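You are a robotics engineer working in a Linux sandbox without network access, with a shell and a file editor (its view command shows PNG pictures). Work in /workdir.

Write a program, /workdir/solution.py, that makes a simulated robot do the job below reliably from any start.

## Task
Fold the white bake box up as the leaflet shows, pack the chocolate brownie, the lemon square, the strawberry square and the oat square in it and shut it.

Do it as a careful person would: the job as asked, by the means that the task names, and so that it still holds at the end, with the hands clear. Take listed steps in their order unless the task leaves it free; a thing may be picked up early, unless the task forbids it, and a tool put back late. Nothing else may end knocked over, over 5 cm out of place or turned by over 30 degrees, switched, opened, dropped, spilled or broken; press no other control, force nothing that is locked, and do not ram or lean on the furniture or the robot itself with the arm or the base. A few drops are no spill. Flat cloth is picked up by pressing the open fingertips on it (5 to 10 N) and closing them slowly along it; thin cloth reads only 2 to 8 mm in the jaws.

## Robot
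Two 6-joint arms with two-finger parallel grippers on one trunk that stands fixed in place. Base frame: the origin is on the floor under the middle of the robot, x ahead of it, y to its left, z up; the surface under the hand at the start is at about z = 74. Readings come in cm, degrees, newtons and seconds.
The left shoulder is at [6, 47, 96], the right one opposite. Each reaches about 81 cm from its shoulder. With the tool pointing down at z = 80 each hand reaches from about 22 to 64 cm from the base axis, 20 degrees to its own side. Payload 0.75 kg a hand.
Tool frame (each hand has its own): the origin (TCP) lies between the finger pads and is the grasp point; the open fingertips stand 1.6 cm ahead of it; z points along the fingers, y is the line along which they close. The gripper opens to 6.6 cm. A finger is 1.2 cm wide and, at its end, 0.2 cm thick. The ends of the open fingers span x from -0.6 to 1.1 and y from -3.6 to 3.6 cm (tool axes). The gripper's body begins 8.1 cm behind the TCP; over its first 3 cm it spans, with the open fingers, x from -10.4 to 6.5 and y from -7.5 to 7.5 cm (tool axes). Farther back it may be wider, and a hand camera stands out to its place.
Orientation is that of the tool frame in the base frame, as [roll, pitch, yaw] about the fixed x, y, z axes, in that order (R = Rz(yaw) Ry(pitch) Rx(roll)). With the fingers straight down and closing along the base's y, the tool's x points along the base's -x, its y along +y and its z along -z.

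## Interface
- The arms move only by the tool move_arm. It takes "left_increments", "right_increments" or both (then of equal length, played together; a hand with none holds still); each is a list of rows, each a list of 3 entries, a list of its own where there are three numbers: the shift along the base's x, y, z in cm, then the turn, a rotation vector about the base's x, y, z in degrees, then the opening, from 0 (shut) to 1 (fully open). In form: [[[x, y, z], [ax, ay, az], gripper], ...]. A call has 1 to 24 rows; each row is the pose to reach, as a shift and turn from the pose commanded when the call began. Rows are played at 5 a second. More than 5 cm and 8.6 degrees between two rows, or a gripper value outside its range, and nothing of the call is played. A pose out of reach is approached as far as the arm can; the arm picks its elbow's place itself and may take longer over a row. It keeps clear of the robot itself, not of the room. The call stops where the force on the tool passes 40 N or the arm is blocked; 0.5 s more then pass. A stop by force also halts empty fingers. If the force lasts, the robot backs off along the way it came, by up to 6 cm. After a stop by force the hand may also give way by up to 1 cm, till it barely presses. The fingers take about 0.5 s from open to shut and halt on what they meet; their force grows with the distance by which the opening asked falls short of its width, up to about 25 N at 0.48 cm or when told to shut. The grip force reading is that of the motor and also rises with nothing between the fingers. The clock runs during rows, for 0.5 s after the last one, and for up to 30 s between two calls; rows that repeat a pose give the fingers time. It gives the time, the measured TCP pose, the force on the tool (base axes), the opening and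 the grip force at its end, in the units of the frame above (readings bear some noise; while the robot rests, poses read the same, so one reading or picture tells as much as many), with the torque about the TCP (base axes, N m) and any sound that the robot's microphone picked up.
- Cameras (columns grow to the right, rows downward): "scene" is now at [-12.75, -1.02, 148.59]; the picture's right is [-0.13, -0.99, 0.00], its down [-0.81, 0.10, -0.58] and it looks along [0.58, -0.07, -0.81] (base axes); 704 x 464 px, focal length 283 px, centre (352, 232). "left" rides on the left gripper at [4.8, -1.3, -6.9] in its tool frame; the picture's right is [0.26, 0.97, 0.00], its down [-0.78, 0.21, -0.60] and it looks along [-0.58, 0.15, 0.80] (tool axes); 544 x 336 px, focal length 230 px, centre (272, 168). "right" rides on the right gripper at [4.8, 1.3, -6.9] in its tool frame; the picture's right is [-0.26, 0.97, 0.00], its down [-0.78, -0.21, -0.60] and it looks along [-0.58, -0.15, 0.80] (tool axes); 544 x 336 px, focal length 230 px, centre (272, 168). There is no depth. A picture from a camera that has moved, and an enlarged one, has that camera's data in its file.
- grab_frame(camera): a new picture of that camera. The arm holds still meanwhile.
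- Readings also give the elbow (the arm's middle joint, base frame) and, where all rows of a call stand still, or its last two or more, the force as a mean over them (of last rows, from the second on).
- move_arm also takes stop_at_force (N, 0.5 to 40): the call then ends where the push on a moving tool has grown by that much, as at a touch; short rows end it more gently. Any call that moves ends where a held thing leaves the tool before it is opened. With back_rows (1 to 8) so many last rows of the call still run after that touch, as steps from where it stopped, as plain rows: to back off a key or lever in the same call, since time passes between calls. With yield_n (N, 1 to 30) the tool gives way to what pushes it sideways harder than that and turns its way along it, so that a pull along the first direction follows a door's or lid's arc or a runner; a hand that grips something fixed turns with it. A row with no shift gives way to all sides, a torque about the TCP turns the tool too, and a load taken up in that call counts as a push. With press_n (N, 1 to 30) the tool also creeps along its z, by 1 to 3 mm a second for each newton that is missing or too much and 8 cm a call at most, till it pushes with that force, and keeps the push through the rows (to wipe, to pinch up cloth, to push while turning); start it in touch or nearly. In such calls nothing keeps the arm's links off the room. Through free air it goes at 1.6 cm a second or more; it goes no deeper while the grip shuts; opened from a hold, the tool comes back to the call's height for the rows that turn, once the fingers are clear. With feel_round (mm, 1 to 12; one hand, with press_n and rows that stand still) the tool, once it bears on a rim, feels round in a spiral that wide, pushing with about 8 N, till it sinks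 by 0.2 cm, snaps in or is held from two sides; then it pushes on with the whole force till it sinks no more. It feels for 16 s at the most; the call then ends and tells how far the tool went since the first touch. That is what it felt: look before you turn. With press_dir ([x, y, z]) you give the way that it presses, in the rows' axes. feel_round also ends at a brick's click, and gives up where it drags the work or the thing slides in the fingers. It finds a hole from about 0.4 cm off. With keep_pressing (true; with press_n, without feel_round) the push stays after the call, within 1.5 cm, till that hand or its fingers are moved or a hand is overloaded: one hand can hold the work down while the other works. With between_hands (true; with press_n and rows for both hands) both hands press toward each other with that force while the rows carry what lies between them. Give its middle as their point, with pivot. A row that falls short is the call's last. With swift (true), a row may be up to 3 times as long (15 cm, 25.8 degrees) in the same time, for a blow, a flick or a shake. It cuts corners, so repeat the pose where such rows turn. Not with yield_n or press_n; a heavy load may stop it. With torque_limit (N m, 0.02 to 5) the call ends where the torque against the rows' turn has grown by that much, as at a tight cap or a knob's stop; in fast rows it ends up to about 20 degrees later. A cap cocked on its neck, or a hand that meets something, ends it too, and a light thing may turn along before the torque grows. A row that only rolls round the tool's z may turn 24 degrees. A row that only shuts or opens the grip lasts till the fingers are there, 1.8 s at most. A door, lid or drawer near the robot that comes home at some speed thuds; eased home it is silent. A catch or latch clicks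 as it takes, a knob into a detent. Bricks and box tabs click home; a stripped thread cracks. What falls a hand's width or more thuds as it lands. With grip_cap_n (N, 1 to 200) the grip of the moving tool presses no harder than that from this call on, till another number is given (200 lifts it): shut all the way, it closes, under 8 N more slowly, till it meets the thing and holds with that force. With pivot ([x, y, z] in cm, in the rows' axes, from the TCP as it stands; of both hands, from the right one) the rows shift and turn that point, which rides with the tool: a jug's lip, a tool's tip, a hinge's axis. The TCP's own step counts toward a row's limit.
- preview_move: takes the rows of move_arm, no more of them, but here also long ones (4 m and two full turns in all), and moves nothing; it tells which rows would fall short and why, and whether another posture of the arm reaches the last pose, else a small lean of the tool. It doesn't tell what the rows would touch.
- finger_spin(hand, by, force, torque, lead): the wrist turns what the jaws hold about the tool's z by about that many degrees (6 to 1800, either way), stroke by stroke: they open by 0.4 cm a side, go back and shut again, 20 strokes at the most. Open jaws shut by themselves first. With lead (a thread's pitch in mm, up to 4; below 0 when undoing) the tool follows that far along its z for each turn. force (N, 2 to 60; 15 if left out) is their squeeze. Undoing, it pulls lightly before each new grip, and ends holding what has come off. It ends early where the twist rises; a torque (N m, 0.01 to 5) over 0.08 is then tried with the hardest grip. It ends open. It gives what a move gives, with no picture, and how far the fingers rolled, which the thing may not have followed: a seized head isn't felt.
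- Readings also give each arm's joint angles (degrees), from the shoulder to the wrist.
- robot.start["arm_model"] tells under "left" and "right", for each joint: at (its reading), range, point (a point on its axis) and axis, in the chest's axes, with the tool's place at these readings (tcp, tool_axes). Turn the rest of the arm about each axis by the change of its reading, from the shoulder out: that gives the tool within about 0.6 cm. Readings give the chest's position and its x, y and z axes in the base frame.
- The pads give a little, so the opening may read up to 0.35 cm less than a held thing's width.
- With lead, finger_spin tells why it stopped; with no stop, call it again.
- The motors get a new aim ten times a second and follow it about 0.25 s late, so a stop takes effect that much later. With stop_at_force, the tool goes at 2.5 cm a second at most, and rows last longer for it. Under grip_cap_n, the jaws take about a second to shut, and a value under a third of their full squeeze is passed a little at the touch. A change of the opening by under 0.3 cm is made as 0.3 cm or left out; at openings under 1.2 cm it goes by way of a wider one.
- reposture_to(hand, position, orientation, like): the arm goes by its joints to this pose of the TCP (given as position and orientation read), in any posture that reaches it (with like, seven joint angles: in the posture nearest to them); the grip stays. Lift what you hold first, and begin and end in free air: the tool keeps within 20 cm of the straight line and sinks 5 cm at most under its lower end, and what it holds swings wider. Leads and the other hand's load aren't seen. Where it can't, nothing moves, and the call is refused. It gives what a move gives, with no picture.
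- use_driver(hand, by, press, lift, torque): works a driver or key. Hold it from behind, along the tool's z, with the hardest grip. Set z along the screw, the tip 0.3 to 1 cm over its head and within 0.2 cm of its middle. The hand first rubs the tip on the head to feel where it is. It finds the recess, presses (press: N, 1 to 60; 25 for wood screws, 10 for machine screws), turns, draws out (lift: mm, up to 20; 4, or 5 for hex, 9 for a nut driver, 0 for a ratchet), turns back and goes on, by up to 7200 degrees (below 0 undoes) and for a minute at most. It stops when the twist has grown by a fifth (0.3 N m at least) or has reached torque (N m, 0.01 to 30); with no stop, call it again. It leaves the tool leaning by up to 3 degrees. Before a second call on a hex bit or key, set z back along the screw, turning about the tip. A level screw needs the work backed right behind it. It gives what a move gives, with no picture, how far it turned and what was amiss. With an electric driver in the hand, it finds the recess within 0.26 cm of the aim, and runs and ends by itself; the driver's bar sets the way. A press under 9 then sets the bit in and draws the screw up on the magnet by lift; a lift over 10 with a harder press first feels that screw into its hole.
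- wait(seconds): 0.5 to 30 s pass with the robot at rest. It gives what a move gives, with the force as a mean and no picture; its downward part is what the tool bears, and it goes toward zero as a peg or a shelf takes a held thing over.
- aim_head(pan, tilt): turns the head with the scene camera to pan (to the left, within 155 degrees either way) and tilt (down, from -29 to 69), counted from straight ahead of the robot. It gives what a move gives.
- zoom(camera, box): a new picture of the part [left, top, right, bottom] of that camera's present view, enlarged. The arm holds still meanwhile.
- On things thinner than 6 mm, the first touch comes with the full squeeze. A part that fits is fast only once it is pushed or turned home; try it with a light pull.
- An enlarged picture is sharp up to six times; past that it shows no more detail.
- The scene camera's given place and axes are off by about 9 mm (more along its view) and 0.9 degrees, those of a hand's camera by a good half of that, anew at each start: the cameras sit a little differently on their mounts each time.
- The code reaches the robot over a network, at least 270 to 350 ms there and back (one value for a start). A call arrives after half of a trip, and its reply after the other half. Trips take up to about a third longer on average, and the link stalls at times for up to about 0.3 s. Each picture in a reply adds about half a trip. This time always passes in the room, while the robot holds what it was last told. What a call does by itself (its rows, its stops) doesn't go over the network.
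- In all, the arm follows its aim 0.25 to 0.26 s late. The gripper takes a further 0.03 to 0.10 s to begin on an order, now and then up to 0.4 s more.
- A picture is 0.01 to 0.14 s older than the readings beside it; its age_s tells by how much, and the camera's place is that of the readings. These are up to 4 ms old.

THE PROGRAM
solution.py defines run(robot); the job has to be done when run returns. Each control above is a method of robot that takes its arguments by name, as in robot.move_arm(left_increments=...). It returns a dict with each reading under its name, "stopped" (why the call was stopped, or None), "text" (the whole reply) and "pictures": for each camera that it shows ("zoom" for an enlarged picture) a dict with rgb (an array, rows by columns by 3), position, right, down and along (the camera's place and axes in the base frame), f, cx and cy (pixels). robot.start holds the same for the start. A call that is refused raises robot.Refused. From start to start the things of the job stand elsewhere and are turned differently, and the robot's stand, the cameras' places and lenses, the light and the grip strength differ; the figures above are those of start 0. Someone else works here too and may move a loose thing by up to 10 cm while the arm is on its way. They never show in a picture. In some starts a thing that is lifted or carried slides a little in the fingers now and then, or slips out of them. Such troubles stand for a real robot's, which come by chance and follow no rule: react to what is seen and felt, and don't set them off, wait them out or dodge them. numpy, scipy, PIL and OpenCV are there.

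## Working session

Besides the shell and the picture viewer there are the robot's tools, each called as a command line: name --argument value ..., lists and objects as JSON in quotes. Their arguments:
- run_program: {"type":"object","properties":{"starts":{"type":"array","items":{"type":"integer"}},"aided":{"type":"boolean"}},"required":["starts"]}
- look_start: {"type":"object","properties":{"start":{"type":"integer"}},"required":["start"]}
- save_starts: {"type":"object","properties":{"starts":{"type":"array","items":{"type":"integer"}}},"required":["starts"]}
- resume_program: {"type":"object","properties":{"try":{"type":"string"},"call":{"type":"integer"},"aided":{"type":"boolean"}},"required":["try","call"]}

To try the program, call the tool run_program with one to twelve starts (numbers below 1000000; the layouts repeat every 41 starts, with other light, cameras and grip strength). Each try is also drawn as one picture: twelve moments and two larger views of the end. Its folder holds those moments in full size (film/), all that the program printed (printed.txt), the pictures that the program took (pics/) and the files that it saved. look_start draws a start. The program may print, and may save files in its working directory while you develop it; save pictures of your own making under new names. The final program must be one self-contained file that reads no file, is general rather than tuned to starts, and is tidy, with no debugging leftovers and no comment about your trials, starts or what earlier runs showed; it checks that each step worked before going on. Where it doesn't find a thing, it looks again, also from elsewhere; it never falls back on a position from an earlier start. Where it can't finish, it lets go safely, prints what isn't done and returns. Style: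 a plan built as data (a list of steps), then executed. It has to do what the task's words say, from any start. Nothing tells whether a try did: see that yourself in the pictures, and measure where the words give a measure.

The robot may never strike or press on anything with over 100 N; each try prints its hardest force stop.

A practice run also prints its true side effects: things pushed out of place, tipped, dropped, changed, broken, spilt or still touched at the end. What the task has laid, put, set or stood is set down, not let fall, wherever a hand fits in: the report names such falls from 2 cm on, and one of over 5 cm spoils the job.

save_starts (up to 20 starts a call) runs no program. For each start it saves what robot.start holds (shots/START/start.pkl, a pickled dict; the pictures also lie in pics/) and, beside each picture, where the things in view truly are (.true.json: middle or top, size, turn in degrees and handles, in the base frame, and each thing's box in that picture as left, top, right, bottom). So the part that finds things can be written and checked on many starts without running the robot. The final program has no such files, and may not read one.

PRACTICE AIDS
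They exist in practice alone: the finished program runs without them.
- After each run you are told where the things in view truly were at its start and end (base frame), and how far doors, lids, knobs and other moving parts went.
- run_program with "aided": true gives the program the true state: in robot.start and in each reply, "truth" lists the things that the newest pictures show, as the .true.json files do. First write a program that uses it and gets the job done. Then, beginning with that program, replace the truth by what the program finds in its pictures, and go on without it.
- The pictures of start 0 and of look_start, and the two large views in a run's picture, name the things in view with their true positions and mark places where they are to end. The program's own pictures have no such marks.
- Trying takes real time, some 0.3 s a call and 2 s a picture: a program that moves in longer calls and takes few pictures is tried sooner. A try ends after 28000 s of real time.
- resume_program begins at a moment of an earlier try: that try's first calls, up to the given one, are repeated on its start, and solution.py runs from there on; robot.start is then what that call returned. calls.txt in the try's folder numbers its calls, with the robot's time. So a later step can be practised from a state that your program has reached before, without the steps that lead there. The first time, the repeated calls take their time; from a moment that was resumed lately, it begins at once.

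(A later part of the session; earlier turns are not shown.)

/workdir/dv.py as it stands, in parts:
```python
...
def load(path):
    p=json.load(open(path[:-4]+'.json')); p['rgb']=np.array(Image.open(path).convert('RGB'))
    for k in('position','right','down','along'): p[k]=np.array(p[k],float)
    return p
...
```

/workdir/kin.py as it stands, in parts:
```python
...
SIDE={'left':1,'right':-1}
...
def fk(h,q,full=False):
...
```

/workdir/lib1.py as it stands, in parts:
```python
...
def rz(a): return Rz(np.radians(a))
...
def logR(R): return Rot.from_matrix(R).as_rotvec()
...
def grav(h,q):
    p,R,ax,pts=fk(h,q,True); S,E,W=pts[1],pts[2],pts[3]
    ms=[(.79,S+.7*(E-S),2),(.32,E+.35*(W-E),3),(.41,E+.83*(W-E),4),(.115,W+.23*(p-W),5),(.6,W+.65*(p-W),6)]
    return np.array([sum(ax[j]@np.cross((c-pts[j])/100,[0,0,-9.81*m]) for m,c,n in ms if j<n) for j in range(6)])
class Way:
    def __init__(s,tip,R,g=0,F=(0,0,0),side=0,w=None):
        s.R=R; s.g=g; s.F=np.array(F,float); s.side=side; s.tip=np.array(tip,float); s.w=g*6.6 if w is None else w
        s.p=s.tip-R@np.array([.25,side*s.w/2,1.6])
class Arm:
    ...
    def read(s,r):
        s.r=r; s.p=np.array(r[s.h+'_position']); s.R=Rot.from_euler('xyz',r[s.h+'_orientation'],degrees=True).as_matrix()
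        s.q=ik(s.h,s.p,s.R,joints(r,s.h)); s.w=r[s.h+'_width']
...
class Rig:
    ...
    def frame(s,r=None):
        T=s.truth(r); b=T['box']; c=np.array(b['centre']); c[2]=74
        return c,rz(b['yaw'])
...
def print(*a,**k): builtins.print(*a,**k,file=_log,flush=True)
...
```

run_program --starts '[15,8,7]' --aided true

```text
start 15: the program ran to its end; ended at 167 s after 77 calls; force stops 0; side effects: none; picture: runs/015_start15/film.png
truly, at the start (base frame, cm): white bake box middle [41.9, 8.1, 74.1], turned -8.0 degrees; chocolate brownie middle [56.8, -18.1, 76.2], turned 96.0 degrees; white bake box inside top [41.9, 8.3, 74.3], turned -8.0 degrees; lemon square middle [48.7, -19.3, 76.2], turned 89.0 degrees; strawberry square middle [40.5, -18.9, 76.2], turned 95.0 degrees; oat square middle [32.3, -20.2, 76.2], turned 91.0 degrees; slate board middle [44.6, -19.1, 74.6], turned 93.0 degrees; white bake box left side middle [31.4, 9.5, 74.1], turned to 0.0 degrees (shut 90.0, open 0.0); white bake box inner wall middle [39.6, -8.4, 74.1], turned to 0.0 degrees (shut 90.0, open 0.0); white bake box left back ear middle [32.9, 20.5, 74.1], turned to 0.0 degrees (shut 90.0, open 0.0); white bake box left front ear middle [29.8, -1.6, 74.1], turned to -0.0 degrees (shut 90.0, open 0.0); white bake box back wall middle [43.4, 19.1, 74.1], turned to -0.0 degrees (shut 90.0, open 0.0); white bake box front wall middle [40.4, -2.9, 74.1], turned to -0.0 degrees (shut 90.0, open 0.0); white bake box wall top middle [40.0, -5.7, 74.1], turned to -0.0 degrees (shut 90.0, open 0.0); white bake box right side middle [52.4, 6.7, 74.1], turned to 0.0 degrees (shut 90.0, open 0.0); white bake box right front ear middle [50.9, -4.5, 74.1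], turned to -0.0 degrees (shut 90.0, open 0.0)
truly, at the end (base frame, cm): white bake box middle [41.9, 8.1, 74.1], turned -8.0 degrees; chocolate brownie middle [56.8, -18.1, 76.2], turned 96.0 degrees; white bake box inside top [41.9, 8.3, 74.3], turned -8.0 degrees; lemon square middle [48.7, -19.3, 76.2], turned 89.0 degrees; strawberry square middle [40.5, -18.9, 76.2], turned 95.0 degrees; oat square middle [32.3, -20.2, 76.2], turned 91.0 degrees; white bake box left front ear middle [29.8, -1.6, 74.1], turned to -0.0 degrees (shut 90.0, open 0.0); white bake box wall top middle [40.0, -5.7, 74.1], turned to -0.0 degrees (shut 90.0, open 0.0); white bake box front wall middle [40.4, -2.9, 74.1], turned to -0.0 degrees (shut 90.0, open 0.0); white bake box inner wall middle [39.6, -8.4, 74.1], turned to 0.0 degrees (shut 90.0, open 0.0); white bake box left side middle [31.4, 9.5, 74.1], turned to 0.0 degrees (shut 90.0, open 0.0); white bake box right front ear middle [50.9, -4.5, 74.1], turned to -0.0 degrees (shut 90.0, open 0.0); slate board middle [44.6, -19.1, 74.6], turned 93.0 degrees; white bake box right side middle [52.4, 6.7, 74.1], turned to 0.0 degrees (shut 90.0, open 0.0); white bake box left lid wing middle [35.3, 31.2, 74.1], turned to 0.0 degrees (shut 90.0, open 0.0); white bake box left back ear middle [32.9, 20.5, 74.1], turned to 0.0 degrees (shut 90.0, open 0.0)
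truly, parts that move: white bake box left side turns from 90 (shut) to 0 (open) degrees: 0 at the start, 0 to 0 on the way, 0 at the end; white bake box inner wall turns from 90 (shut) to 0 (open) degrees: 0 at the start, 0 to 0 on the way, 0 at the end; white bake box left back ear turns from 90 (shut) to 0 (open) degrees: 0 at the start, 0 to 0 on the way, 0 at the end; white bake box left front ear turns from 90 (shut) to 0 (open) degrees: -0 at the start, -0 to -0 on the way, -0 at the end; white bake box back wall turns from 90 (shut) to 0 (open) degrees: -0 at the start, -0 to -0 on the way, -0 at the end; white bake box front wall turns from 90 (shut) to 0 (open) degrees: -0 at the start, -0 to -0 on the way, -0 at the end; white bake box wall top turns from 90 (shut) to 0 (open) degrees: -0 at the start, -0 to -0 on the way, -0 at the end; white bake box right side turns from 90 (shut) to 0 (open) degrees: 0 at the start, 0 to 0 on the way, 0 at the end

start 8: the program ran to its end; ended at 169 s after 77 calls; force stops 0; side effects: none; picture: runs/015_start8/film.png
truly, at the start (base frame, cm): white bake box middle [40.4, 20.9, 74.1], turned -14.0 degrees; chocolate brownie middle [62.3, -30.2, 76.2], turned 37.0 degrees; white bake box inside top [40.4, 21.1, 74.3], turned -14.0 degrees; lemon square middle [57.0, -23.9, 76.2], turned 30.0 degrees; strawberry square middle [53.0, -16.6, 76.2], turned 36.0 degrees; oat square middle [47.8, -10.3, 76.2], turned 32.0 degrees; white bake box front wall middle [37.8, 10.1, 74.1], turned to -0.0 degrees (shut 90.0, open 0.0); white bake box wall top middle [37.1, 7.4, 74.1], turned to -0.0 degrees (shut 90.0, open 0.0); white bake box left front ear middle [27.4, 12.5, 74.1], turned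 to -0.0 degrees (shut 90.0, open 0.0); white bake box inner wall middle [36.5, 4.7, 74.1], turned to 0.0 degrees (shut 90.0, open 0.0); white bake box left side middle [30.1, 23.4, 74.1], turned to 0.0 degrees (shut 90.0, open 0.0); white bake box right front ear middle [48.1, 7.5, 74.1], turned to -0.0 degrees (shut 90.0, open 0.0); slate board middle [55.0, -20.2, 74.6], turned 34.0 degrees; white bake box right side middle [50.7, 18.4, 74.1], turned to 0.0 degrees (shut 90.0, open 0.0); white bake box back wall middle [43.0, 31.7, 74.1], turned to -0.0 degrees (shut 90.0, open 0.0); white bake box left back ear middle [32.7, 34.2, 74.1], turned to 0.0 degrees (shut 90.0, open 0.0)
truly, at the end (base frame, cm): white bake box middle [40.4, 20.9, 74.1], turned -14.0 degrees; chocolate brownie middle [62.3, -30.2, 76.2], turned 37.0 degrees; white bake box inside top [40.4, 21.1, 74.3], turned -14.0 degrees; oat square middle [47.8, -10.3, 76.2], turned 32.0 degrees; white bake box left front ear middle [27.4, 12.5, 74.1], turned to -0.0 degrees (shut 90.0, open 0.0); white bake box inner wall middle [36.5, 4.7, 74.1], turned to 0.0 degrees (shut 90.0, open 0.0); white bake box wall top middle [37.1, 7.4, 74.1], turned to -0.0 degrees (shut 90.0, open 0.0); white bake box front wall middle [37.8, 10.1, 74.1], turned to -0.0 degrees (shut 90.0, open 0.0); white bake box left side middle [30.1, 23.4, 74.1], turned to 0.0 degrees (shut 90.0, open 0.0); white bake box right front ear middle [48.1, 7.5, 74.1], turned to -0.0 degrees (shut 90.0, open 0.0); white bake box left lid wing middle [36.3, 44.6, 74.1], turned to 0.0 degrees (shut 90.0, open 0.0); white bake box left back ear middle [32.7, 34.2, 74.1], turned to 0.0 degrees (shut 90.0, open 0.0); white bake box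 right side middle [50.7, 18.4, 74.1], turned to 0.0 degrees (shut 90.0, open 0.0); white bake box lid middle [45.5, 42.0, 74.1], turned to 0.0 degrees (shut 90.0, open 0.0); white bake box back wall middle [43.0, 31.7, 74.1], turned to -0.0 degrees (shut 90.0, open 0.0); white bake box lid flap middle [47.9, 51.9, 74.1], turned to 0.0 degrees (shut 90.0, open 0.0)
truly, parts that move: white bake box front wall turns from 90 (shut) to 0 (open) degrees: -0 at the start, -0 to -0 on the way, -0 at the end; white bake box wall top turns from 90 (shut) to 0 (open) degrees: -0 at the start, -0 to -0 on the way, -0 at the end; white bake box left front ear turns from 90 (shut) to 0 (open) degrees: -0 at the start, -0 to -0 on the way, -0 at the end; white bake box inner wall turns from 90 (shut) to 0 (open) degrees: 0 at the start, 0 to 0 on the way, 0 at the end; white bake box left side turns from 90 (shut) to 0 (open) degrees: 0 at the start, 0 to 0 on the way, 0 at the end; white bake box right front ear turns from 90 (shut) to 0 (open) degrees: -0 at the start, -0 to -0 on the way, -0 at the end; white bake box right side turns from 90 (shut) to 0 (open) degrees: 0 at the start, 0 to 0 on the way, 0 at the end; white bake box back wall turns from 90 (shut) to 0 (open) degrees: -0 at the start, -0 to -0 on the way, -0 at the end

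start 7: the program ran to its end; ended at 178 s after 80 calls; force stops 0; side effects: none; picture: runs/015_start7/film.png
truly, at the start (base frame, cm): white bake box middle [29.8, 16.1, 74.1], turned 8.0 degrees; chocolate brownie middle [35.7, -17.7, 76.2], turned -144.0 degrees; white bake box inside top [29.8, 16.2, 74.3], turned 8.0 degrees; lemon square middle [40.8, -24.1, 76.2], turned -151.0 degrees; strawberry square middle [44.7, -31.4, 76.2], turned -145.0 degrees; oat square middle [49.9, -37.8, 76.2], turned -149.0 degrees; white bake box front wall middle [31.3, 5.0, 74.1], turned to -0.0 degrees (shut 90.0, open 0.0); white bake box wall top middle [31.7, 2.3, 74.1], turned to -0.0 degrees (shut 90.0, open 0.0); white bake box inner wall middle [32.0, -0.4, 74.1], turned to 0.0 degrees (shut 90.0, open 0.0); white bake box right front ear middle [41.8, 6.3, 74.1], turned to -0.0 degrees (shut 90.0, open 0.0); white bake box right side middle [40.4, 17.5, 74.1], turned to 0.0 degrees (shut 90.0, open 0.0); white bake box left front ear middle [20.8, 3.5, 74.1], turned to -0.0 degrees (shut 90.0, open 0.0); slate board middle [42.8, -27.7, 74.6], turned -147.0 degrees; white bake box left side middle [19.3, 14.7, 74.1], turned to 0.0 degrees (shut 90.0, open 0.0); white bake box back wall middle [28.4, 27.1, 74.1], turned to -0.0 degrees (shut 90.0, open 0.0); white bake box right back ear middle [38.9, 28.4, 74.1], turned to 0.0 degrees (shut 90.0, open 0.0)
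truly, at the end (base frame, cm): white bake box middle [29.8, 16.1, 74.1], turned 8.0 degrees; chocolate brownie middle [35.7, -17.7, 76.2], turned -144.0 degrees; white bake box inside top [29.8, 16.2, 74.3], turned 8.0 degrees; lemon square middle [40.8, -24.1, 76.2], turned -151.0 degrees; strawberry square middle [44.7, -31.4, 76.2], turned -145.0 degrees; oat square middle [49.9, -37.8, 76.2], turned -149.0 degrees; white bake box front wall middle [31.3, 5.0, 74.1], turned to -0.0 degrees (shut 90.0, open 0.0); white bake box wall top middle [31.7, 2.3, 74.1], turned to -0.0 degrees (shut 90.0, open 0.0); white bake box inner wall middle [32.0, -0.4, 74.1], turned to 0.0 degrees (shut 90.0, open 0.0); white bake box left front ear middle [20.8, 3.5, 74.1], turned to -0.0 degrees (shut 90.0, open 0.0); white bake box right front ear middle [41.8, 6.3, 74.1], turned to -0.0 degrees (shut 90.0, open 0.0); white bake box left side middle [19.3, 14.7, 74.1], turned to 0.0 degrees (shut 90.0, open 0.0); white bake box right side middle [40.4, 17.5, 74.1], turned to 0.0 degrees (shut 90.0, open 0.0); white bake box back wall middle [28.4, 27.1, 74.1], turned to -0.0 degrees (shut 90.0, open 0.0); white bake box lid middle [27.0, 37.6, 74.1], turned to 0.0 degrees (shut 90.0, open 0.0); white bake box right lid wing middle [36.5, 39.2, 74.1], turned to 0.0 degrees (shut 90.0, open 0.0)
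truly, parts that move: white bake box front wall turns from 90 (shut) to 0 (open) degrees: -0 at the start, -0 to -0 on the way, -0 at the end; white bake box wall top turns from 90 (shut) to 0 (open) degrees: -0 at the start, -0 to -0 on the way, -0 at the end; white bake box inner wall turns from 90 (shut) to 0 (open) degrees: 0 at the start, 0 to 0 on the way, 0 at the end; white bake box right front ear turns from 90 (shut) to 0 (open) degrees: -0 at the start, -0 to -0 on the way, -0 at the end; white bake box right side turns from 90 (shut) to 0 (open) degrees: 0 at the start, 0 to 0 on the way, 0 at the end; white bake box left front ear turns from 90 (shut) to 0 (open) degrees: -0 at the start, -0 to -0 on the way, -0 at the end; white bake box left side turns from 90 (shut) to 0 (open) degrees: 0 at the start, 0 to 0 on the way, 0 at the end; white bake box back wall turns from 90 (shut) to 0 (open) degrees: -0 at the start, -0 to -0 on the way, -0 at the end
```

```bash
cd /workdir
cat > vis.py <<'E'
import numpy as np, cv2
from scipy.spatial.transform import Rotation as Rot
CARD=.3
def _panels():
    def both(half): return half+[(-x,y) for x,y in half[::-1]]
    P={'floor':(None,None,None,both([(8.15,-8.65),(8.15,8.65)]),[]),
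       'front':('floor',(0,-8.65),(0,-1),both([(8.3,-8.65),(8.3,-13.55)]),[0,2]),
       'top':('front',(0,-13.55),(0,-1),both([(7.9,-13.55),(7.9,-14.25)]),[]),
       'inner':('top',(0,-14.25),(0,-1),both([(7.9,-14.25),(7.65,-18.9),(6.2,-18.9),(6.0,-19.2),(3.0,-19.2),(2.8,-18.9)]),[0,1,3,5,7,9,10]),
       'back':('floor',(0,8.65),(0,1),both([(8.15,8.65),(8.15,13.65)]),[0,2]),
       'lid':('back',(0,13.65),(0,1),both([(7.75,13.65),(7.75,29.95)]),[]),
       'flap':('lid',(0,29.95),(0,1),both([(7.25,29.95),(6.05,34.05)]),[0,1,2])}
    for n,s in(('L',-1),('R',1)):
        m=lambda pts:[(s*x,y) for x,y in pts]
        P['side'+n]=('floor',(8.15*s,0),(s,0),m([(8.15,-8.4),(13,-8.4),(13,8.4),(8.15,8.4)]),[1])
        P['fear'+n]=('side'+n,(0,-8.4),(0,-1),m([(8.5,-8.4),(8.5,-14.25),(11.9,-14.25),(12.85,-12.2),(12.85,-8.4)]),[0,1,2,3])
        P['bear'+n]=('side'+n,(0,8.4),(0,1),m([(8.5,8.4),(8.5,14.1),(11.9,14.1),(12.85,12.1),(12.85,8.4)]),[0,1,2,3])
        P['wing'+n]=('lid',(7.75*s,0),(s,0),m([(7.75,14.3),(8.6,14.4),(9.3,14.9),(10.3,15.9),(11.8,18.8),(11.8,27.7),(7.75,29.3)]),[2,3,4,5])
    return P
PANELS=_panels()
NAMES=list(PANELS)
def _samples(step=.35):
    pts,out,idx,eid=[],[],[],[]
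    for k,(name,(_,_,_,poly,free)) in enumerate(PANELS.items()):
        poly=np.array(poly,float); mid=poly.mean(0)
        for e in free:
            a,b=poly[e],poly[(e+1)%len(poly)]; L=np.linalg.norm(b-a); n=np.array([b[1]-a[1],a[0]-b[0]])/L
            if n@(a-mid)<0: n=-n
            for u in np.linspace(.2/L,1-.2/L,max(2,int(L/step))): pts.append(a+(b-a)*u); out.append(n); idx.append(k); eid.append('%s%d'%(name,e))
    for s in(-1,1):
        for x in np.arange(3,6.1,step):
            for y,n in((-7.7,-1),(-8.15,1)): pts.append((s*x,y)); out.append((0,n)); idx.append(0); eid.append('slot%d'%n)
    z=np.zeros((len(pts),1))
    return np.hstack([pts,z]),np.hstack([out,z]),np.array(idx),np.array(eid)
PTS,OUT,IDX,EID=_samples()
def rotv(v): return Rot.from_rotvec(v).as_matrix()
def frames(ang):
    """Each panel's turn and shift from the flat blank (mid-plane at z=0) to the box frame."""
    F={}
    for name,(parent,at,out,_,_) in PANELS.items():
        if parent is None: F[name]=(np.eye(3),np.array([0,0,CARD/2])); continue
        R=rotv(np.radians(ang.get(name,0))*np.array([out[1],-out[0],0.])); at=np.array([*at,0.]); Rp,tp=F[parent]
        F[name]=(Rp@R,tp+Rp@(at-R@at))
    return F
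def edges(ang,eye):
    F=frames(ang); R=np.array([F[n][0] for n in NAMES]); t=np.array([F[n][1] for n in NAMES])
    face=np.sign(((eye-t)*R[:,:,2]).sum(1))
    X=np.einsum('nij,nj->ni',R[IDX],PTS+[0,0,CARD/2]*face[IDX,None])+t[IDX]
    return X,np.einsum('nij,nj->ni',R[IDX],OUT),F
def hidden(X,eye,F):
    h=np.zeros(len(X),bool)
    for k,n in enumerate(NAMES):
        R,t=F[n]; a=(eye-t)@R; b=(X-t)@R
        u=a[2]/np.where(abs(a[2]-b[:,2])<1e-9,1e-9,a[2]-b[:,2]); q=a[:2]+(b[:,:2]-a[:2])*u[:,None]
        hull=cv2.convexHull(np.float32(PANELS[n][3]))[:,0]; d=np.roll(hull,-1,0)-hull
        ins=(d[:,0]*(q[:,None,1]-hull[:,1])-d[:,1]*(q[:,None,0]-hull[:,0])>0).all(1)
        h|=ins&(u>0)&(u<1)&(IDX!=k)
    return h
def project(K,R,p,X):
    d=(X-p)@R
    return d[...,:2]/np.maximum(d[...,2:],.5)*K[0]+K[1:]-.5,d[...,2]
def camera(pic): return np.array([pic['f'],pic['cx'],pic['cy']]),np.array([pic['right'],pic['down'],pic['along']],float).T,np.array(pic['position'],float)
def sample(img,uv): return cv2.remap(img,np.float32(uv[...,0]),np.float32(uv[...,1]),cv2.INTER_LINEAR,borderMode=cv2.BORDER_REPLICATE)
FINGER=np.array([(x,y,z) for z,xs,ys in((1.8,(-.6,1.1),(-.25,.45)),(-5,(-3.1,3.6),(-.3,3.))) for x in xs for y in ys])
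def finger_mask(shape,K,Rc,pc,w):
    m=np.zeros(shape,np.uint8)
    for s in(-1,1):
        X=(FINGER+[0,w/2,0])*[1,s,1]; X=np.vstack([X[:4]+(X[4:]-X[:4])*u for u in np.linspace(0,1,8)]); uv,z=project(K,Rc,pc,X)
        cv2.fillConvexPoly(m,cv2.convexHull(np.int32(uv[z>.6])),1)
    return cv2.dilate(m,np.ones((9,9),np.uint8))
def fit_camera(pic,R,p,ang,mask=None,coarse=True):
    """R,p: first guess of the camera in the box frame"""
    K=camera(pic)[0]; rgb=pic['rgb'].astype(np.float32); H,W=rgb.shape[:2]
    g=cv2.GaussianBlur(rgb.mean(2),(0,0),.8); white=np.percentile(g,90); g=g/white
    def setup(R,p):
        X,O,F=edges(ang,p); uv,z=project(K,R,p,X)
        T=np.cross(O,np.array([F[n][0][:,2] for n in NAMES])[IDX]); t=project(K,R,p,X+.05*T)[0]-uv; n=t[:,::-1]*[1,-1]; n/=np.linalg.norm(n,axis=1,keepdims=True)+1e-12
        n*=np.sign((n*(project(K,R,p,X+.05*O)[0]-uv)).sum(1))[:,None]
        return X,uv,n,(z>2)&~hidden(X,p,F)
    def free(uv):
        ok=(uv>2).all(-1)&(uv[...,0]<W-3)&(uv[...,1]<H-3)
        return ok if mask is None else ok&(sample(mask,uv)==0)
    if coarse:
        X,uv,n,ok=setup(R,p); X,n=X[ok],n[ok]
        b=cv2.GaussianBlur(np.minimum(g,.6),(0,0),3.5); gx,gy=cv2.Sobel(b,-1,1,0),cv2.Sobel(b,-1,0,1)
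        a=np.radians(np.arange(-7.5,7.6,1.5)); V=np.stack(np.meshgrid(a,a,a),-1).reshape(-1,3); Rs=R@rotv(V)
        d=np.einsum('nj,kji->kni',X-p,Rs); uv=d[...,:2]/np.maximum(d[...,2:],.5)*K[0]+K[1:]-.5
        sc=(np.clip(-sample(gx,uv)*n[:,0]-sample(gy,uv)*n[:,1],0,None)*free(uv)).sum(1)
        R=Rs[np.argmax(sc*(1-(V**2).sum(1)*4))]
    R0,p0=R,p
    for L in(10,8,6,4,3,3):
        X,uv,n,ok=setup(R,p); ok&=free(uv); X,uv,n=X[ok],uv[ok],n[ok]
        s=np.arange(-L-1,L+1.1,.5); prof=sample(g,uv[:,None]+s[:,None]*n[:,None]); d=prof[:,:-4]-prof[:,4:]; s=s[2:-2]
        k=np.clip(np.argmax(d*np.exp(-.5*(s/L)**2),1),1,len(s)-2); i=np.arange(len(k)); a,b,c=d[i,k-1],d[i,k],d[i,k+1]
        off=s[k]+.5*np.clip((a-c)/(2*(a-2*b+c)-1e-9),-1,1); target=uv+off[:,None]*n; good=np.clip(b/.15,0,1)**2
        for it in range(4):
            d=(X-p)@R; r=((project(K,R,p,X)[0]-target)*n).sum(1)
            Jd=K[0]/d[:,2:]*np.c_[n,-(n*d[:,:2]).sum(1)/d[:,2]]; J=np.c_[np.cross(Jd,d),-Jd@R.T]
            w=good/(1+(r/(L/5))**2)**2
            Pm=np.diag([1/.05**2]*3+[1.]*3)*3; e=np.r_[Rot.from_matrix(R0.T@R).as_rotvec(),p-p0]
            A=J.T@(J*w[:,None]); x=-np.linalg.solve(A+Pm,J.T@(w*r)+Pm@e); R=R@rotv(x[:3]); p=p+x[3:]
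    return dict(R=R,p=p,A=A,r=r,w=w,ok=ok,target=target,scale=np.linalg.norm(Jd@R.T[:, :2],axis=1),n=n,X=X,O=edges(ang,p)[1][ok],Jd=Jd)
E
cat > t1.py <<'E'
import pickle,sys,time
from vis import *
from PIL import Image
np.set_printoptions(precision=2,suppress=True,linewidth=170)
res={}; out={}
for st in(15,8,7):
    D=pickle.load(open(f'runs/015_start{st}/cal.pkl','rb')); ims=[]; t=time.time()
    for d in D:
        K,R,p=camera(d['pic']); m=finger_mask(d['pic']['rgb'].shape[:2],K,d['R'].T@R,(p-d['p'])@d['R'],d['w'])
        f=fit_camera(d['pic'],d['RB'].T@R,(p-d['c'])@d['RB'],{},m); d['f']=f
        im=d['pic']['rgb'].copy(); im[m>0]=im[m>0]//2+np.uint8([0,0,60])
        for u,w in zip(project(K,f['R'],f['p'],f['X'])[0],f['w']): cv2.circle(im,tuple(np.int32(u+.5)),1,(0,255,0) if w>.3 else(255,0,0),-1)
        ims.append(im)
        k=-f['r']/((f['Jd']@f['R'].T)*f['O']).sum(1)
        for e,v,w,sc in zip(EID[f['ok']],k,f['w'],abs(((f['Jd']@f['R'].T)*f['O']).sum(1))):
            if abs(v)<.4 and sc>8: res.setdefault(e,[]).append(v)
        del d['pic']['rgb']
    out[st]=D; print(time.time()-t)
    if st==8: Image.fromarray(np.vstack([np.hstack(ims[i:i+9:3]) for i in range(0,36,9)])).save('/tmp/m.png')
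pickle.dump(out,open('calfit.pkl','wb'))
print({str(e):(round(float(np.median(v)),2),len(v)) for e,v in res.items()})
E
python3 t1.py
```

```text
Traceback (most recent call last):
  File "/workdir/t1.py", line 10, in <module>
    f=fit_camera(d['pic'],d['RB'].T@R,(p-d['c'])@d['RB'],{},m); d['f']=f
  File "/workdir/vis.py", line 92, in fit_camera
    X,uv,n,ok=setup(R,p); ok&=free(uv); X,uv,n=X[ok],uv[ok],n[ok]
                          ^^^^^^^^^^^^
ValueError: non-broadcastable output operand with shape (576,) doesn't match the broadcast shape (576,576)
```

View /tmp/m.png

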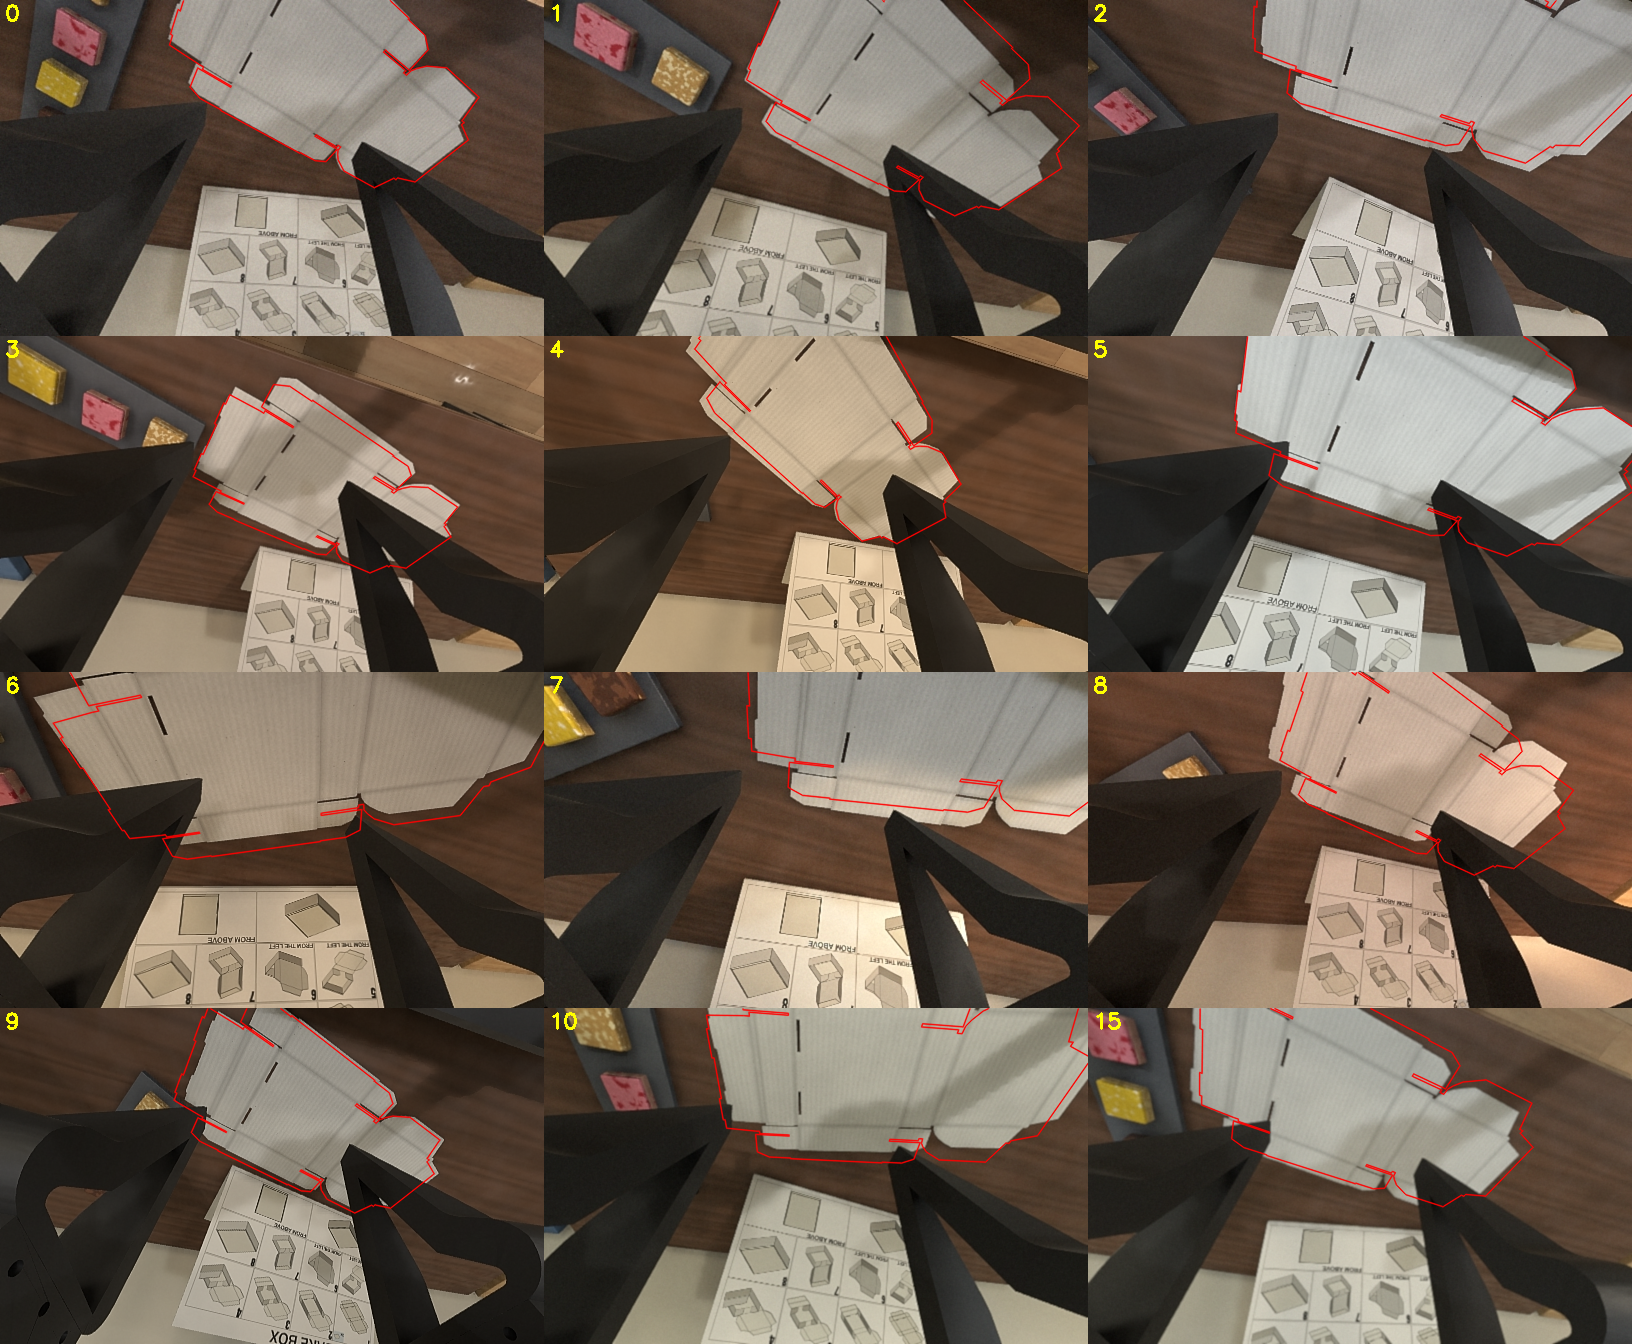

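```bash
cd /workdir; sed -i 's/borderMode=cv2.BORDER_REPLICATE)$/borderMode=cv2.BORDER_REPLICATE).reshape(uv.shape[:-1])/' vis.py; python3 t1.py
```

```text
4.110502004623413
4.112387418746948
4.259158372879028
{'back0': (0.0, 364), 'flap1': (-0.0, 58), 'flap2': (0.01, 72), 'wingL5': (0.0, 60), 'sideR1': (0.01, 767), 'bearR0': (0.04, 404), 'bearR3': (-0.01, 147), 'sideL1': (0.01, 611), 'bearR1': (-0.0, 161), 'bearR2': (-0.01, 88), 'wingR2': (-0.05, 73), 'inner0': (-0.0, 251), 'wingR3': (0.01, 147), 'wingR4': (0.0, 263), 'inner3': (-0.0, 193), 'inner5': (-0.0, 489), 'back2': (0.02, 201), 'bearL0': (0.04, 217), 'slot-1': (0.01, 600), 'slot1': (0.02, 598), 'front2': (-0.0, 359), 'fearL0': (0.01, 406), 'bearL3': (-0.01, 123), 'bearL1': (-0.01, 58), 'wingL2': (-0.05, 28), 'wingL4': (-0.0, 165), 'inner7': (-0.0, 230), 'inner9': (0.0, 92), 'fearR1': (0.01, 227), 'bearL2': (-0.04, 44), 'wingL3': (-0.01, 75), 'front0': (-0.03, 333), 'inner10': (-0.01, 320), 'fearR0': (-0.01, 372), 'flap0': (-0.0, 30), 'wingR5': (0.0, 65), 'fearL3': (0.01, 113), 'fearL1': (0.01, 141), 'fearL2': (0.02, 76), 'inner1': (-0.01, 88), 'fearR2': (-0.01, 87), 'fearR3': (-0.01, 146)}
```

View /tmp/m.png

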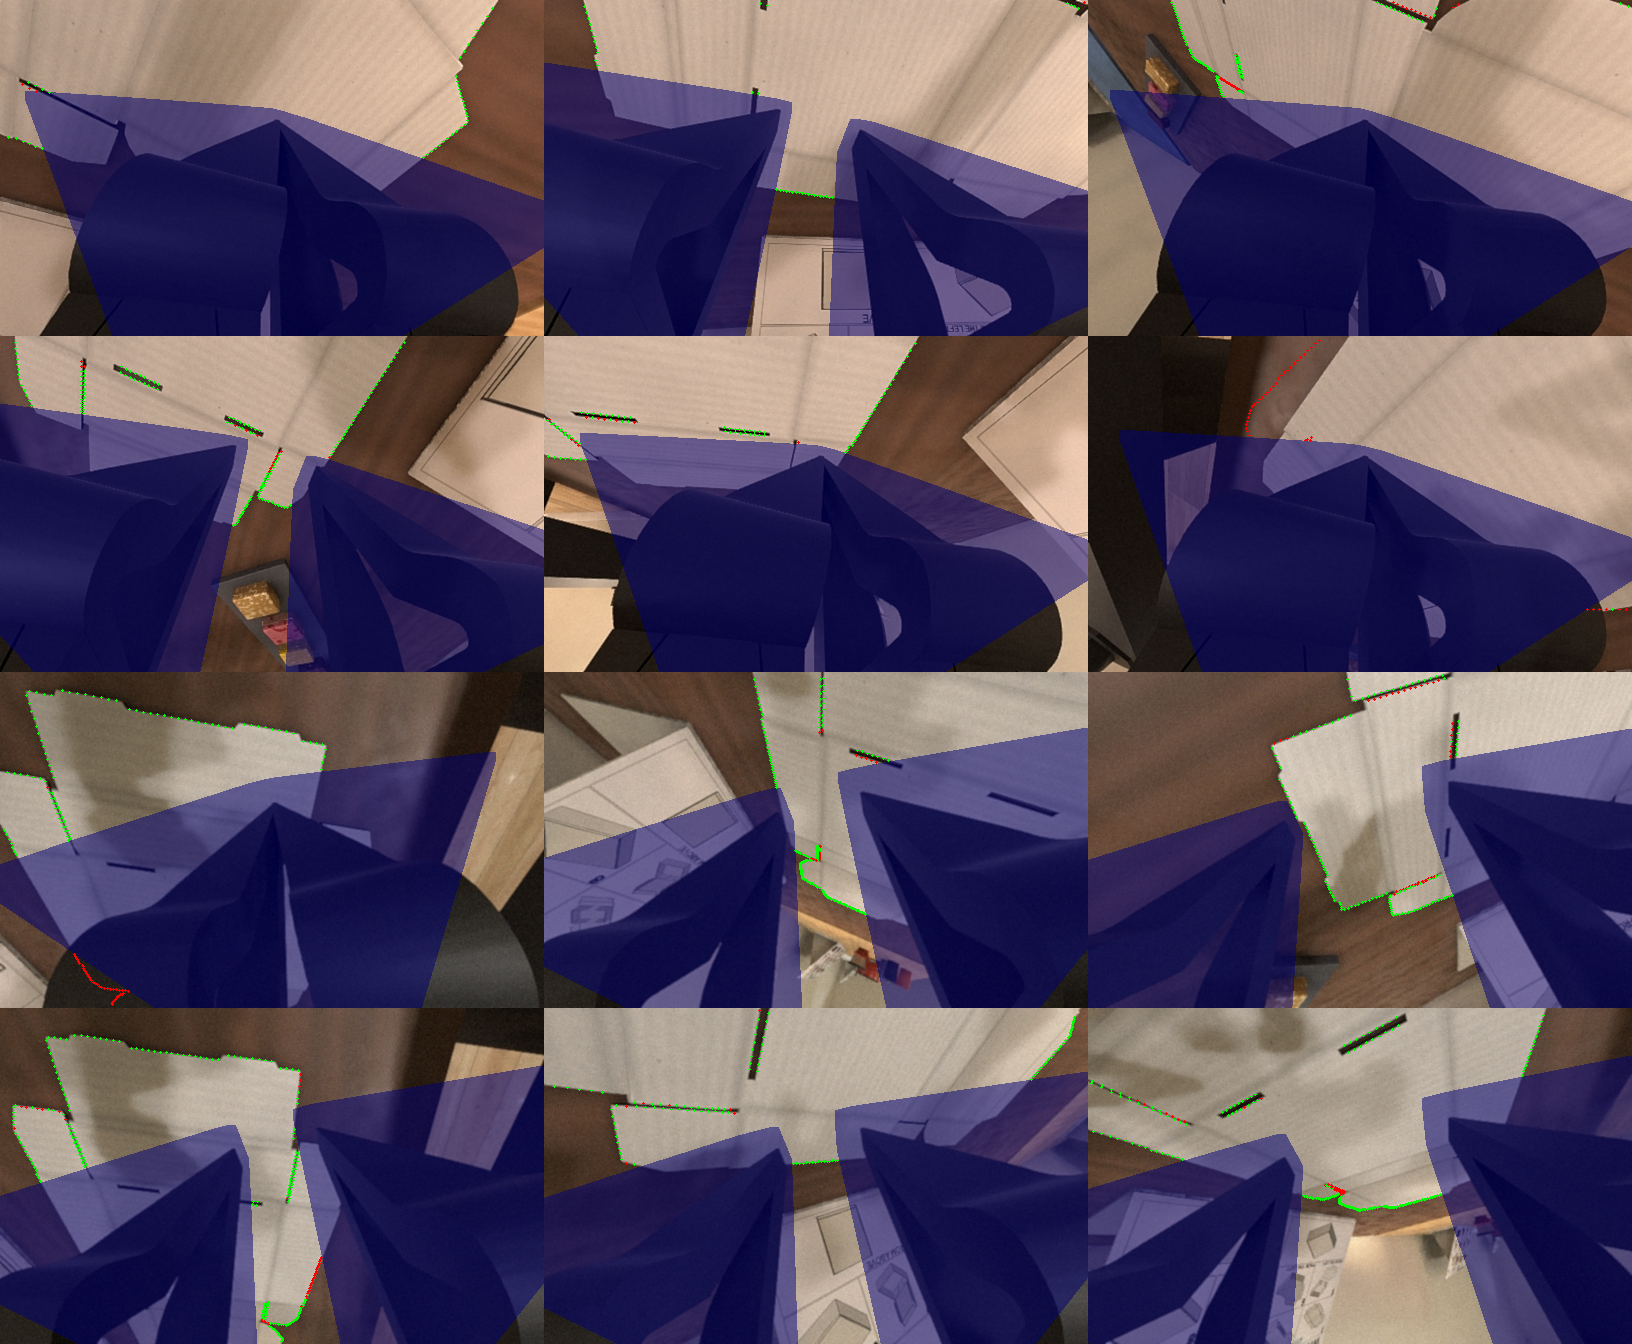

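```bash
cd /workdir; cat > t2.py <<'E'
import pickle
from vis import *
from kin import *
from scipy.optimize import least_squares
np.set_printoptions(precision=2,suppress=True,linewidth=170)
src=open('lib1.py').read(); exec(src[:src.index('class Way')])
D=pickle.load(open('calfit.pkl','rb'))
def pred(d,x):
    h=d['h']; K,R,p=camera(d['pic']); Rm=d['R'].T@R; pm=(p-d['p'])@d['R']
    g=grav(h,d['q']); dq=np.radians(x[9:15]+x[15:21]*g+x[21:27]*d['dir']+x[27:33]*np.tanh(g/.1))
    P,Rt=fk(h,d['q']+dq)
    Rc=Rt@rotv(np.radians(x[:3]))@Rm; pc=P+Rt@(pm+x[3:6])
    RB=d['RB']@rz(x[8]); c=d['c']+[x[6],x[7],0]
    return RB.T@Rc,(pc-c)@RB
for st in D:
  for h in SIDE:
    S=[d for d in D[st] if d['h']==h and d['f']['w'].sum()>45 and (d['f']['w']>.3).mean()>.75]
    for d in S:
        C=np.linalg.inv(d['f']['A']*.5+np.eye(6)*1e-3)+np.diag([.001**2]*3+[.02**2]*3); d['L']=np.linalg.cholesky(np.linalg.inv(C)).T
    def err(d,x):
        R,p=pred(d,x); return np.r_[logR(R.T@d['f']['R']),d['f']['p']-p]
    print(st,h,len(S))
    for name,sg in(('mount',[9]*6+[.1,.1,.5]+[1e-3]*24),('+offs',[.6]*3+[.5]*3+[.1,.1,.5]+[3]*6+[1e-3]*18),('+flex',[.6]*3+[.5]*3+[.1,.1,.5]+[3]*6+[3]*6+[1e-3]*12),('+dir',[.6]*3+[.5]*3+[.1,.1,.5]+[3]*12+[1]*6+[1e-3]*6),('+lash',[.6]*3+[.5]*3+[.1,.1,.5]+[3]*12+[1]*12)):
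        sg=np.array(sg); r=least_squares(lambda y:np.r_[np.concatenate([d['L']@err(d,y*sg) for d in S]),y],np.zeros(33),loss='soft_l1',max_nfev=12); x=r.x*sg
        E=np.array([err(d,x) for d in S]); print('  ',name,'cost %.0f'%r.cost,'med rot %.2f pos %.2f'%(np.degrees(np.median(np.linalg.norm(E[:,:3],axis=1))),np.median(np.linalg.norm(E[:,3:],axis=1))), x[:6] if name=='mount' else '')
        if name in('+offs','+lash'): print('      ',x[:6],x[9:15],*([x[15:21],x[21:27],x[27:]] if name=='+lash' else []))
E
python3 t2.py
```

```text
15 left 12
   mount cost 33 med rot 0.44 pos 0.19 [-0.31  0.53 -2.75  0.47  0.29 -0.19]
   +offs cost 16 med rot 0.42 pos 0.17 
       [-0.28  0.33 -0.13  0.58  0.39 -0.27] [-0.19  0.26 -0.29 -0.02  0.24  2.73]
   +flex cost 16 med rot 0.42 pos 0.17 
   +dir cost 15 med rot 0.42 pos 0.16 
   +lash cost 15 med rot 0.43 pos 0.16 
       [-0.24  0.32 -0.13  0.58  0.41 -0.23] [-0.16  0.12 -0.2  -0.05  0.25  2.77] [ 0.    0.01 -0.01  0.14  0.38  0.  ] [-0.    0.01 -0.02 -0.02 -0.03 -0.02] [-0.    0.01 -0.02  0.01 -0.09  0.  ]
15 right 15
   mount cost 474 med rot 2.43 pos 0.50 [ 3.09 -0.28 -3.45 -0.78 -0.03  1.17]
   +offs cost 45 med rot 0.49 pos 0.15 
       [ 0.08  0.41 -0.07 -0.66 -0.09  0.84] [ 1.26  0.37 -0.02 -4.3  -0.31 -1.45]
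   +flex cost 363 med rot 1.96 pos 0.49 
   +dir cost 364 med rot 2.17 pos 0.45 
   +lash cost 359 med rot 2.16 pos 0.44 
       [ 0.12 -0.01 -0.11 -0.25 -0.13  0.04] [ 1.18  0.73 -0.04 -4.4   0.35 -3.02] [ 0.    0.16 -0.6  -0.16 -0.16 -0.  ] [ 0.06  0.12 -0.   -0.05 -0.04 -0.12] [ 0.    0.08 -0.   -0.08 -0.05  0.  ]
8 left 12
   mount cost 372 med rot 2.21 pos 0.41 [-1.23  2.62  3.67 -0.31  0.4  -0.23]
   +offs cost 37 med rot 0.43 pos 0.20 
       [-0.17  0.08  0.1  -0.19  0.12 -0.07] [ 0.97  0.88 -1.38 -2.91  2.37 -2.85]
   +flex cost 65 med rot 0.62 pos 0.31 
   +dir cost 30 med rot 0.44 pos 0.18 
   +lash cost 29 med rot 0.44 pos 0.18 
       [-0.24  0.01  0.11 -0.13  0.06 -0.1 ] [ 0.93  1.21 -1.12 -2.9   2.11 -2.88] [-0.   -0.08 -0.04  0.2   0.08 -0.  ] [-0.05  0.13 -0.12 -0.02 -0.23 -0.03] [ 0.    0.13 -0.12 -0.07  0.04  0.  ]
8 right 13
   mount cost 365 med rot 1.70 pos 0.31 [ 2.48  1.01  0.22  0.15 -0.22  0.97]
   +offs cost 55 med rot 0.39 pos 0.20 
       [ 0.07  0.23  0.1   0.02 -0.12  0.31] [ 0.61  0.97 -0.66 -3.36  0.52  2.05]
   +flex cost 174 med rot 0.77 pos 0.33 
   +dir cost 77 med rot 0.44 pos 0.23 
   +lash cost 380 med rot 1.87 pos 0.48 
       [ 0.03  0.01  0.   -0.01 -0.02  0.01] [-0.24  0.03 -0.05 -0.95  0.18 -0.04] [-0.    0.14 -0.18  0.04 -0.02  0.  ] [-0.02  0.11 -0.01 -0.01 -0.02  0.01] [-0.    0.   -0.01  0.03  0.01  0.  ]
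7 left 11
   mount cost 499 med rot 2.21 pos 0.45 [ 2.35 -2.59 -3.33  0.55 -0.23 -0.49]
   +offs cost 102 med rot 1.52 pos 0.49 
       [ 0.08 -0.05 -0.01  0.05 -0.07 -0.07] [-1.15 -1.24  0.58  3.72  0.09  0.41]
   +flex cost 96 med rot 1.34 pos 0.48 
   +dir cost 79 med rot 0.71 pos 0.38 
   +lash cost 84 med rot 0.67 pos 0.39 
       [ 0.05 -0.11  0.03  0.04 -0.04 -0.1 ] [-1.5  -1.14  0.32  4.42 -0.42 -0.67] [-0.    0.    0.18  0.01 -0.09  0.  ] [-0.04 -0.13  0.04  0.1   0.05 -0.08] [ 0.   -0.13  0.04 -0.   -0.09  0.  ]
7 right 12
   mount cost 270 med rot 1.48 pos 0.46 [-1.63 -2.34 -0.47  0.53  0.49 -0.28]
   +offs cost 39 med rot 1.46 pos 0.54 
       [-0.54 -0.3   0.02  0.54  0.16 -0.59] [ 1.07  0.09 -0.06 -0.54 -2.31  0.51]
   +flex cost 214 med rot 1.59 pos 0.55 
   +dir cost 223 med rot 1.64 pos 0.52 
   +lash cost 222 med rot 1.64 pos 0.52 
       [-0.02 -0.    0.    0.02  0.04 -0.01] [ 0.91 -0.07 -0.06  0.53 -0.25  0.14] [-0.   -0.04 -0.09  0.02  0.06  0.  ] [ 0.06  0.03 -0.01 -0.03  0.03  0.01] [-0.   -0.01 -0.01  0.    0.02  0.  ]
```

```bash
cd /workdir; python3 - <<'E'
s=open('t2.py').read()
s=s.replace("sg=np.array(sg); r=least_squares(lambda y:np.r_[np.concatenate([d['L']@err(d,y*sg) for d in S]),y],np.zeros(33),loss='soft_l1',max_nfev=12); x=r.x*sg",
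"""sg=np.array(sg); y=np.zeros(33); fn=lambda y:np.concatenate([d['L']@err(d,y*sg) for d in S])
        for it in range(3):
            r0=fn(y); J=np.array([(fn(y+1e-3*e)-r0)/1e-3 if sg[i]>.01 else r0*0 for i,e in enumerate(np.eye(33))]).T; dy=np.zeros(33); w=np.ones(len(r0))
            for k in range(15):
                dy=-np.linalg.solve(J.T@(J*w[:,None])+np.eye(33),J.T@(w*r0)+y); w=np.repeat(1/(1+((r0+J@dy)**2).reshape(-1,6).sum(1)/12),6)
            y=y+dy
        x=y*sg; r=type('o',(),{'cost':(12*np.log1p((fn(y)**2).reshape(-1,6).sum(1)/12)).sum()+y@y})""")
s=s.replace("if name in('+offs','+lash')","if name in('+lash',)").replace("('mount',[9]*6+[.1,.1,.5]+[1e-3]*24),","").replace("print('  ',name,'cost %.0f'%r.cost,'med rot %.2f pos %.2f'%(np.degrees(np.median(np.linalg.norm(E[:,:3],axis=1))),np.median(np.linalg.norm(E[:,3:],axis=1))), x[:6] if name=='mount' else '')","print('  ',name,'cost %.0f'%r.cost,'rot %.2f pos %.2f'%(np.degrees(np.median(np.linalg.norm(E[:,:3],axis=1))),np.median(np.linalg.norm(E[:,3:],axis=1))),end='')")
s=s.replace("print('      ',x[:6]","print('\\n      ',x[:6]")
open('t2.py','w').write(s)
E
python3 t2.py
```

```text
15 left 12
   +offs cost 35 rot 0.42 pos 0.16   +flex cost 34 rot 0.40 pos 0.16   +dir cost 33 rot 0.40 pos 0.15   +lash cost 33 rot 0.40 pos 0.15
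       [-0.25  0.34 -0.17  0.58  0.4  -0.22] [-0.15  0.09 -0.14 -0.05  0.3   2.73] [ 0.    0.01 -0.04  0.13  0.39  0.  ] [-0.01  0.01 -0.02 -0.02 -0.03 -0.04] [ 0.    0.01 -0.02  0.02 -0.06  0.  ]
15 right 15
   +offs cost 70 rot 0.46 pos 0.20   +flex cost 68 rot 0.46 pos 0.20   +dir cost 61 rot 0.47 pos 0.20   +lash cost 61 rot 0.48 pos 0.20
       [ 0.08  0.14 -0.04 -0.56 -0.11  0.75] [ 1.39  0.66  0.28 -4.47 -0.11 -1.2 ] [ 0.   -0.03 -0.08  0.44 -0.17  0.  ] [ 0.   -0.05  0.03 -0.01  0.01 -0.  ] [ 0.    0.07  0.03 -0.18  0.04  0.  ]
8 left 12
   +offs cost 63 rot 0.43 pos 0.18   +flex cost 52 rot 0.43 pos 0.17   +dir cost 49 rot 0.45 pos 0.17   +lash cost 49 rot 0.46 pos 0.17
       [-0.43 -0.03  0.13 -0.12 -0.02 -0.11] [ 0.84  1.11 -0.97 -2.77  2.16 -2.84] [ 0.   -0.07 -0.04  0.16  0.11  0.  ] [-0.03  0.12 -0.11 -0.02 -0.24  0.03] [ 0.    0.12 -0.11 -0.08  0.01  0.  ]
8 right 13
   +offs cost 78 rot 0.35 pos 0.14   +flex cost 77 rot 0.32 pos 0.13   +dir cost 71 rot 0.30 pos 0.14   +lash cost 70 rot 0.30 pos 0.14
       [-0.1   0.1   0.08  0.14 -0.21  0.42] [ 0.62  0.38  0.13 -3.44  0.49  1.85] [ 0.    0.   -0.03 -0.3  -0.04  0.  ] [ 0.02  0.    0.01 -0.01 -0.05 -0.1 ] [ 0.    0.04  0.01  0.11 -0.02  0.  ]
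7 left 11
   +offs cost 62 rot 0.78 pos 0.39   +flex cost 54 rot 0.72 pos 0.38   +dir cost 53 rot 0.71 pos 0.37   +lash cost 52 rot 0.74 pos 0.38
       [-0.13 -0.43  0.03  0.08 -0.06 -0.19] [-1.52 -0.98  1.03  4.42 -0.   -0.49] [ 0.    0.05 -0.28  0.76  0.6   0.  ] [-0.01 -0.11  0.11 -0.01  0.   -0.02] [ 0.   -0.11  0.11 -0.17 -0.05  0.  ]
7 right 12
   +offs cost 66 rot 1.33 pos 0.53   +flex cost 58 rot 1.37 pos 0.54   +dir cost 54 rot 1.33 pos 0.49   +lash cost 51 rot 1.30 pos 0.50
       [-0.62 -0.21  0.02  0.51  0.1  -0.57] [ 1.04  0.03 -0.08 -0.42 -1.89  0.48] [ 0.    0.   -0.01  1.1  -0.25  0.  ] [ 0.01  0.05 -0.01 -0.03  0.21  0.08] [ 0.    0.   -0.01 -0.19 -0.    0.  ]
```

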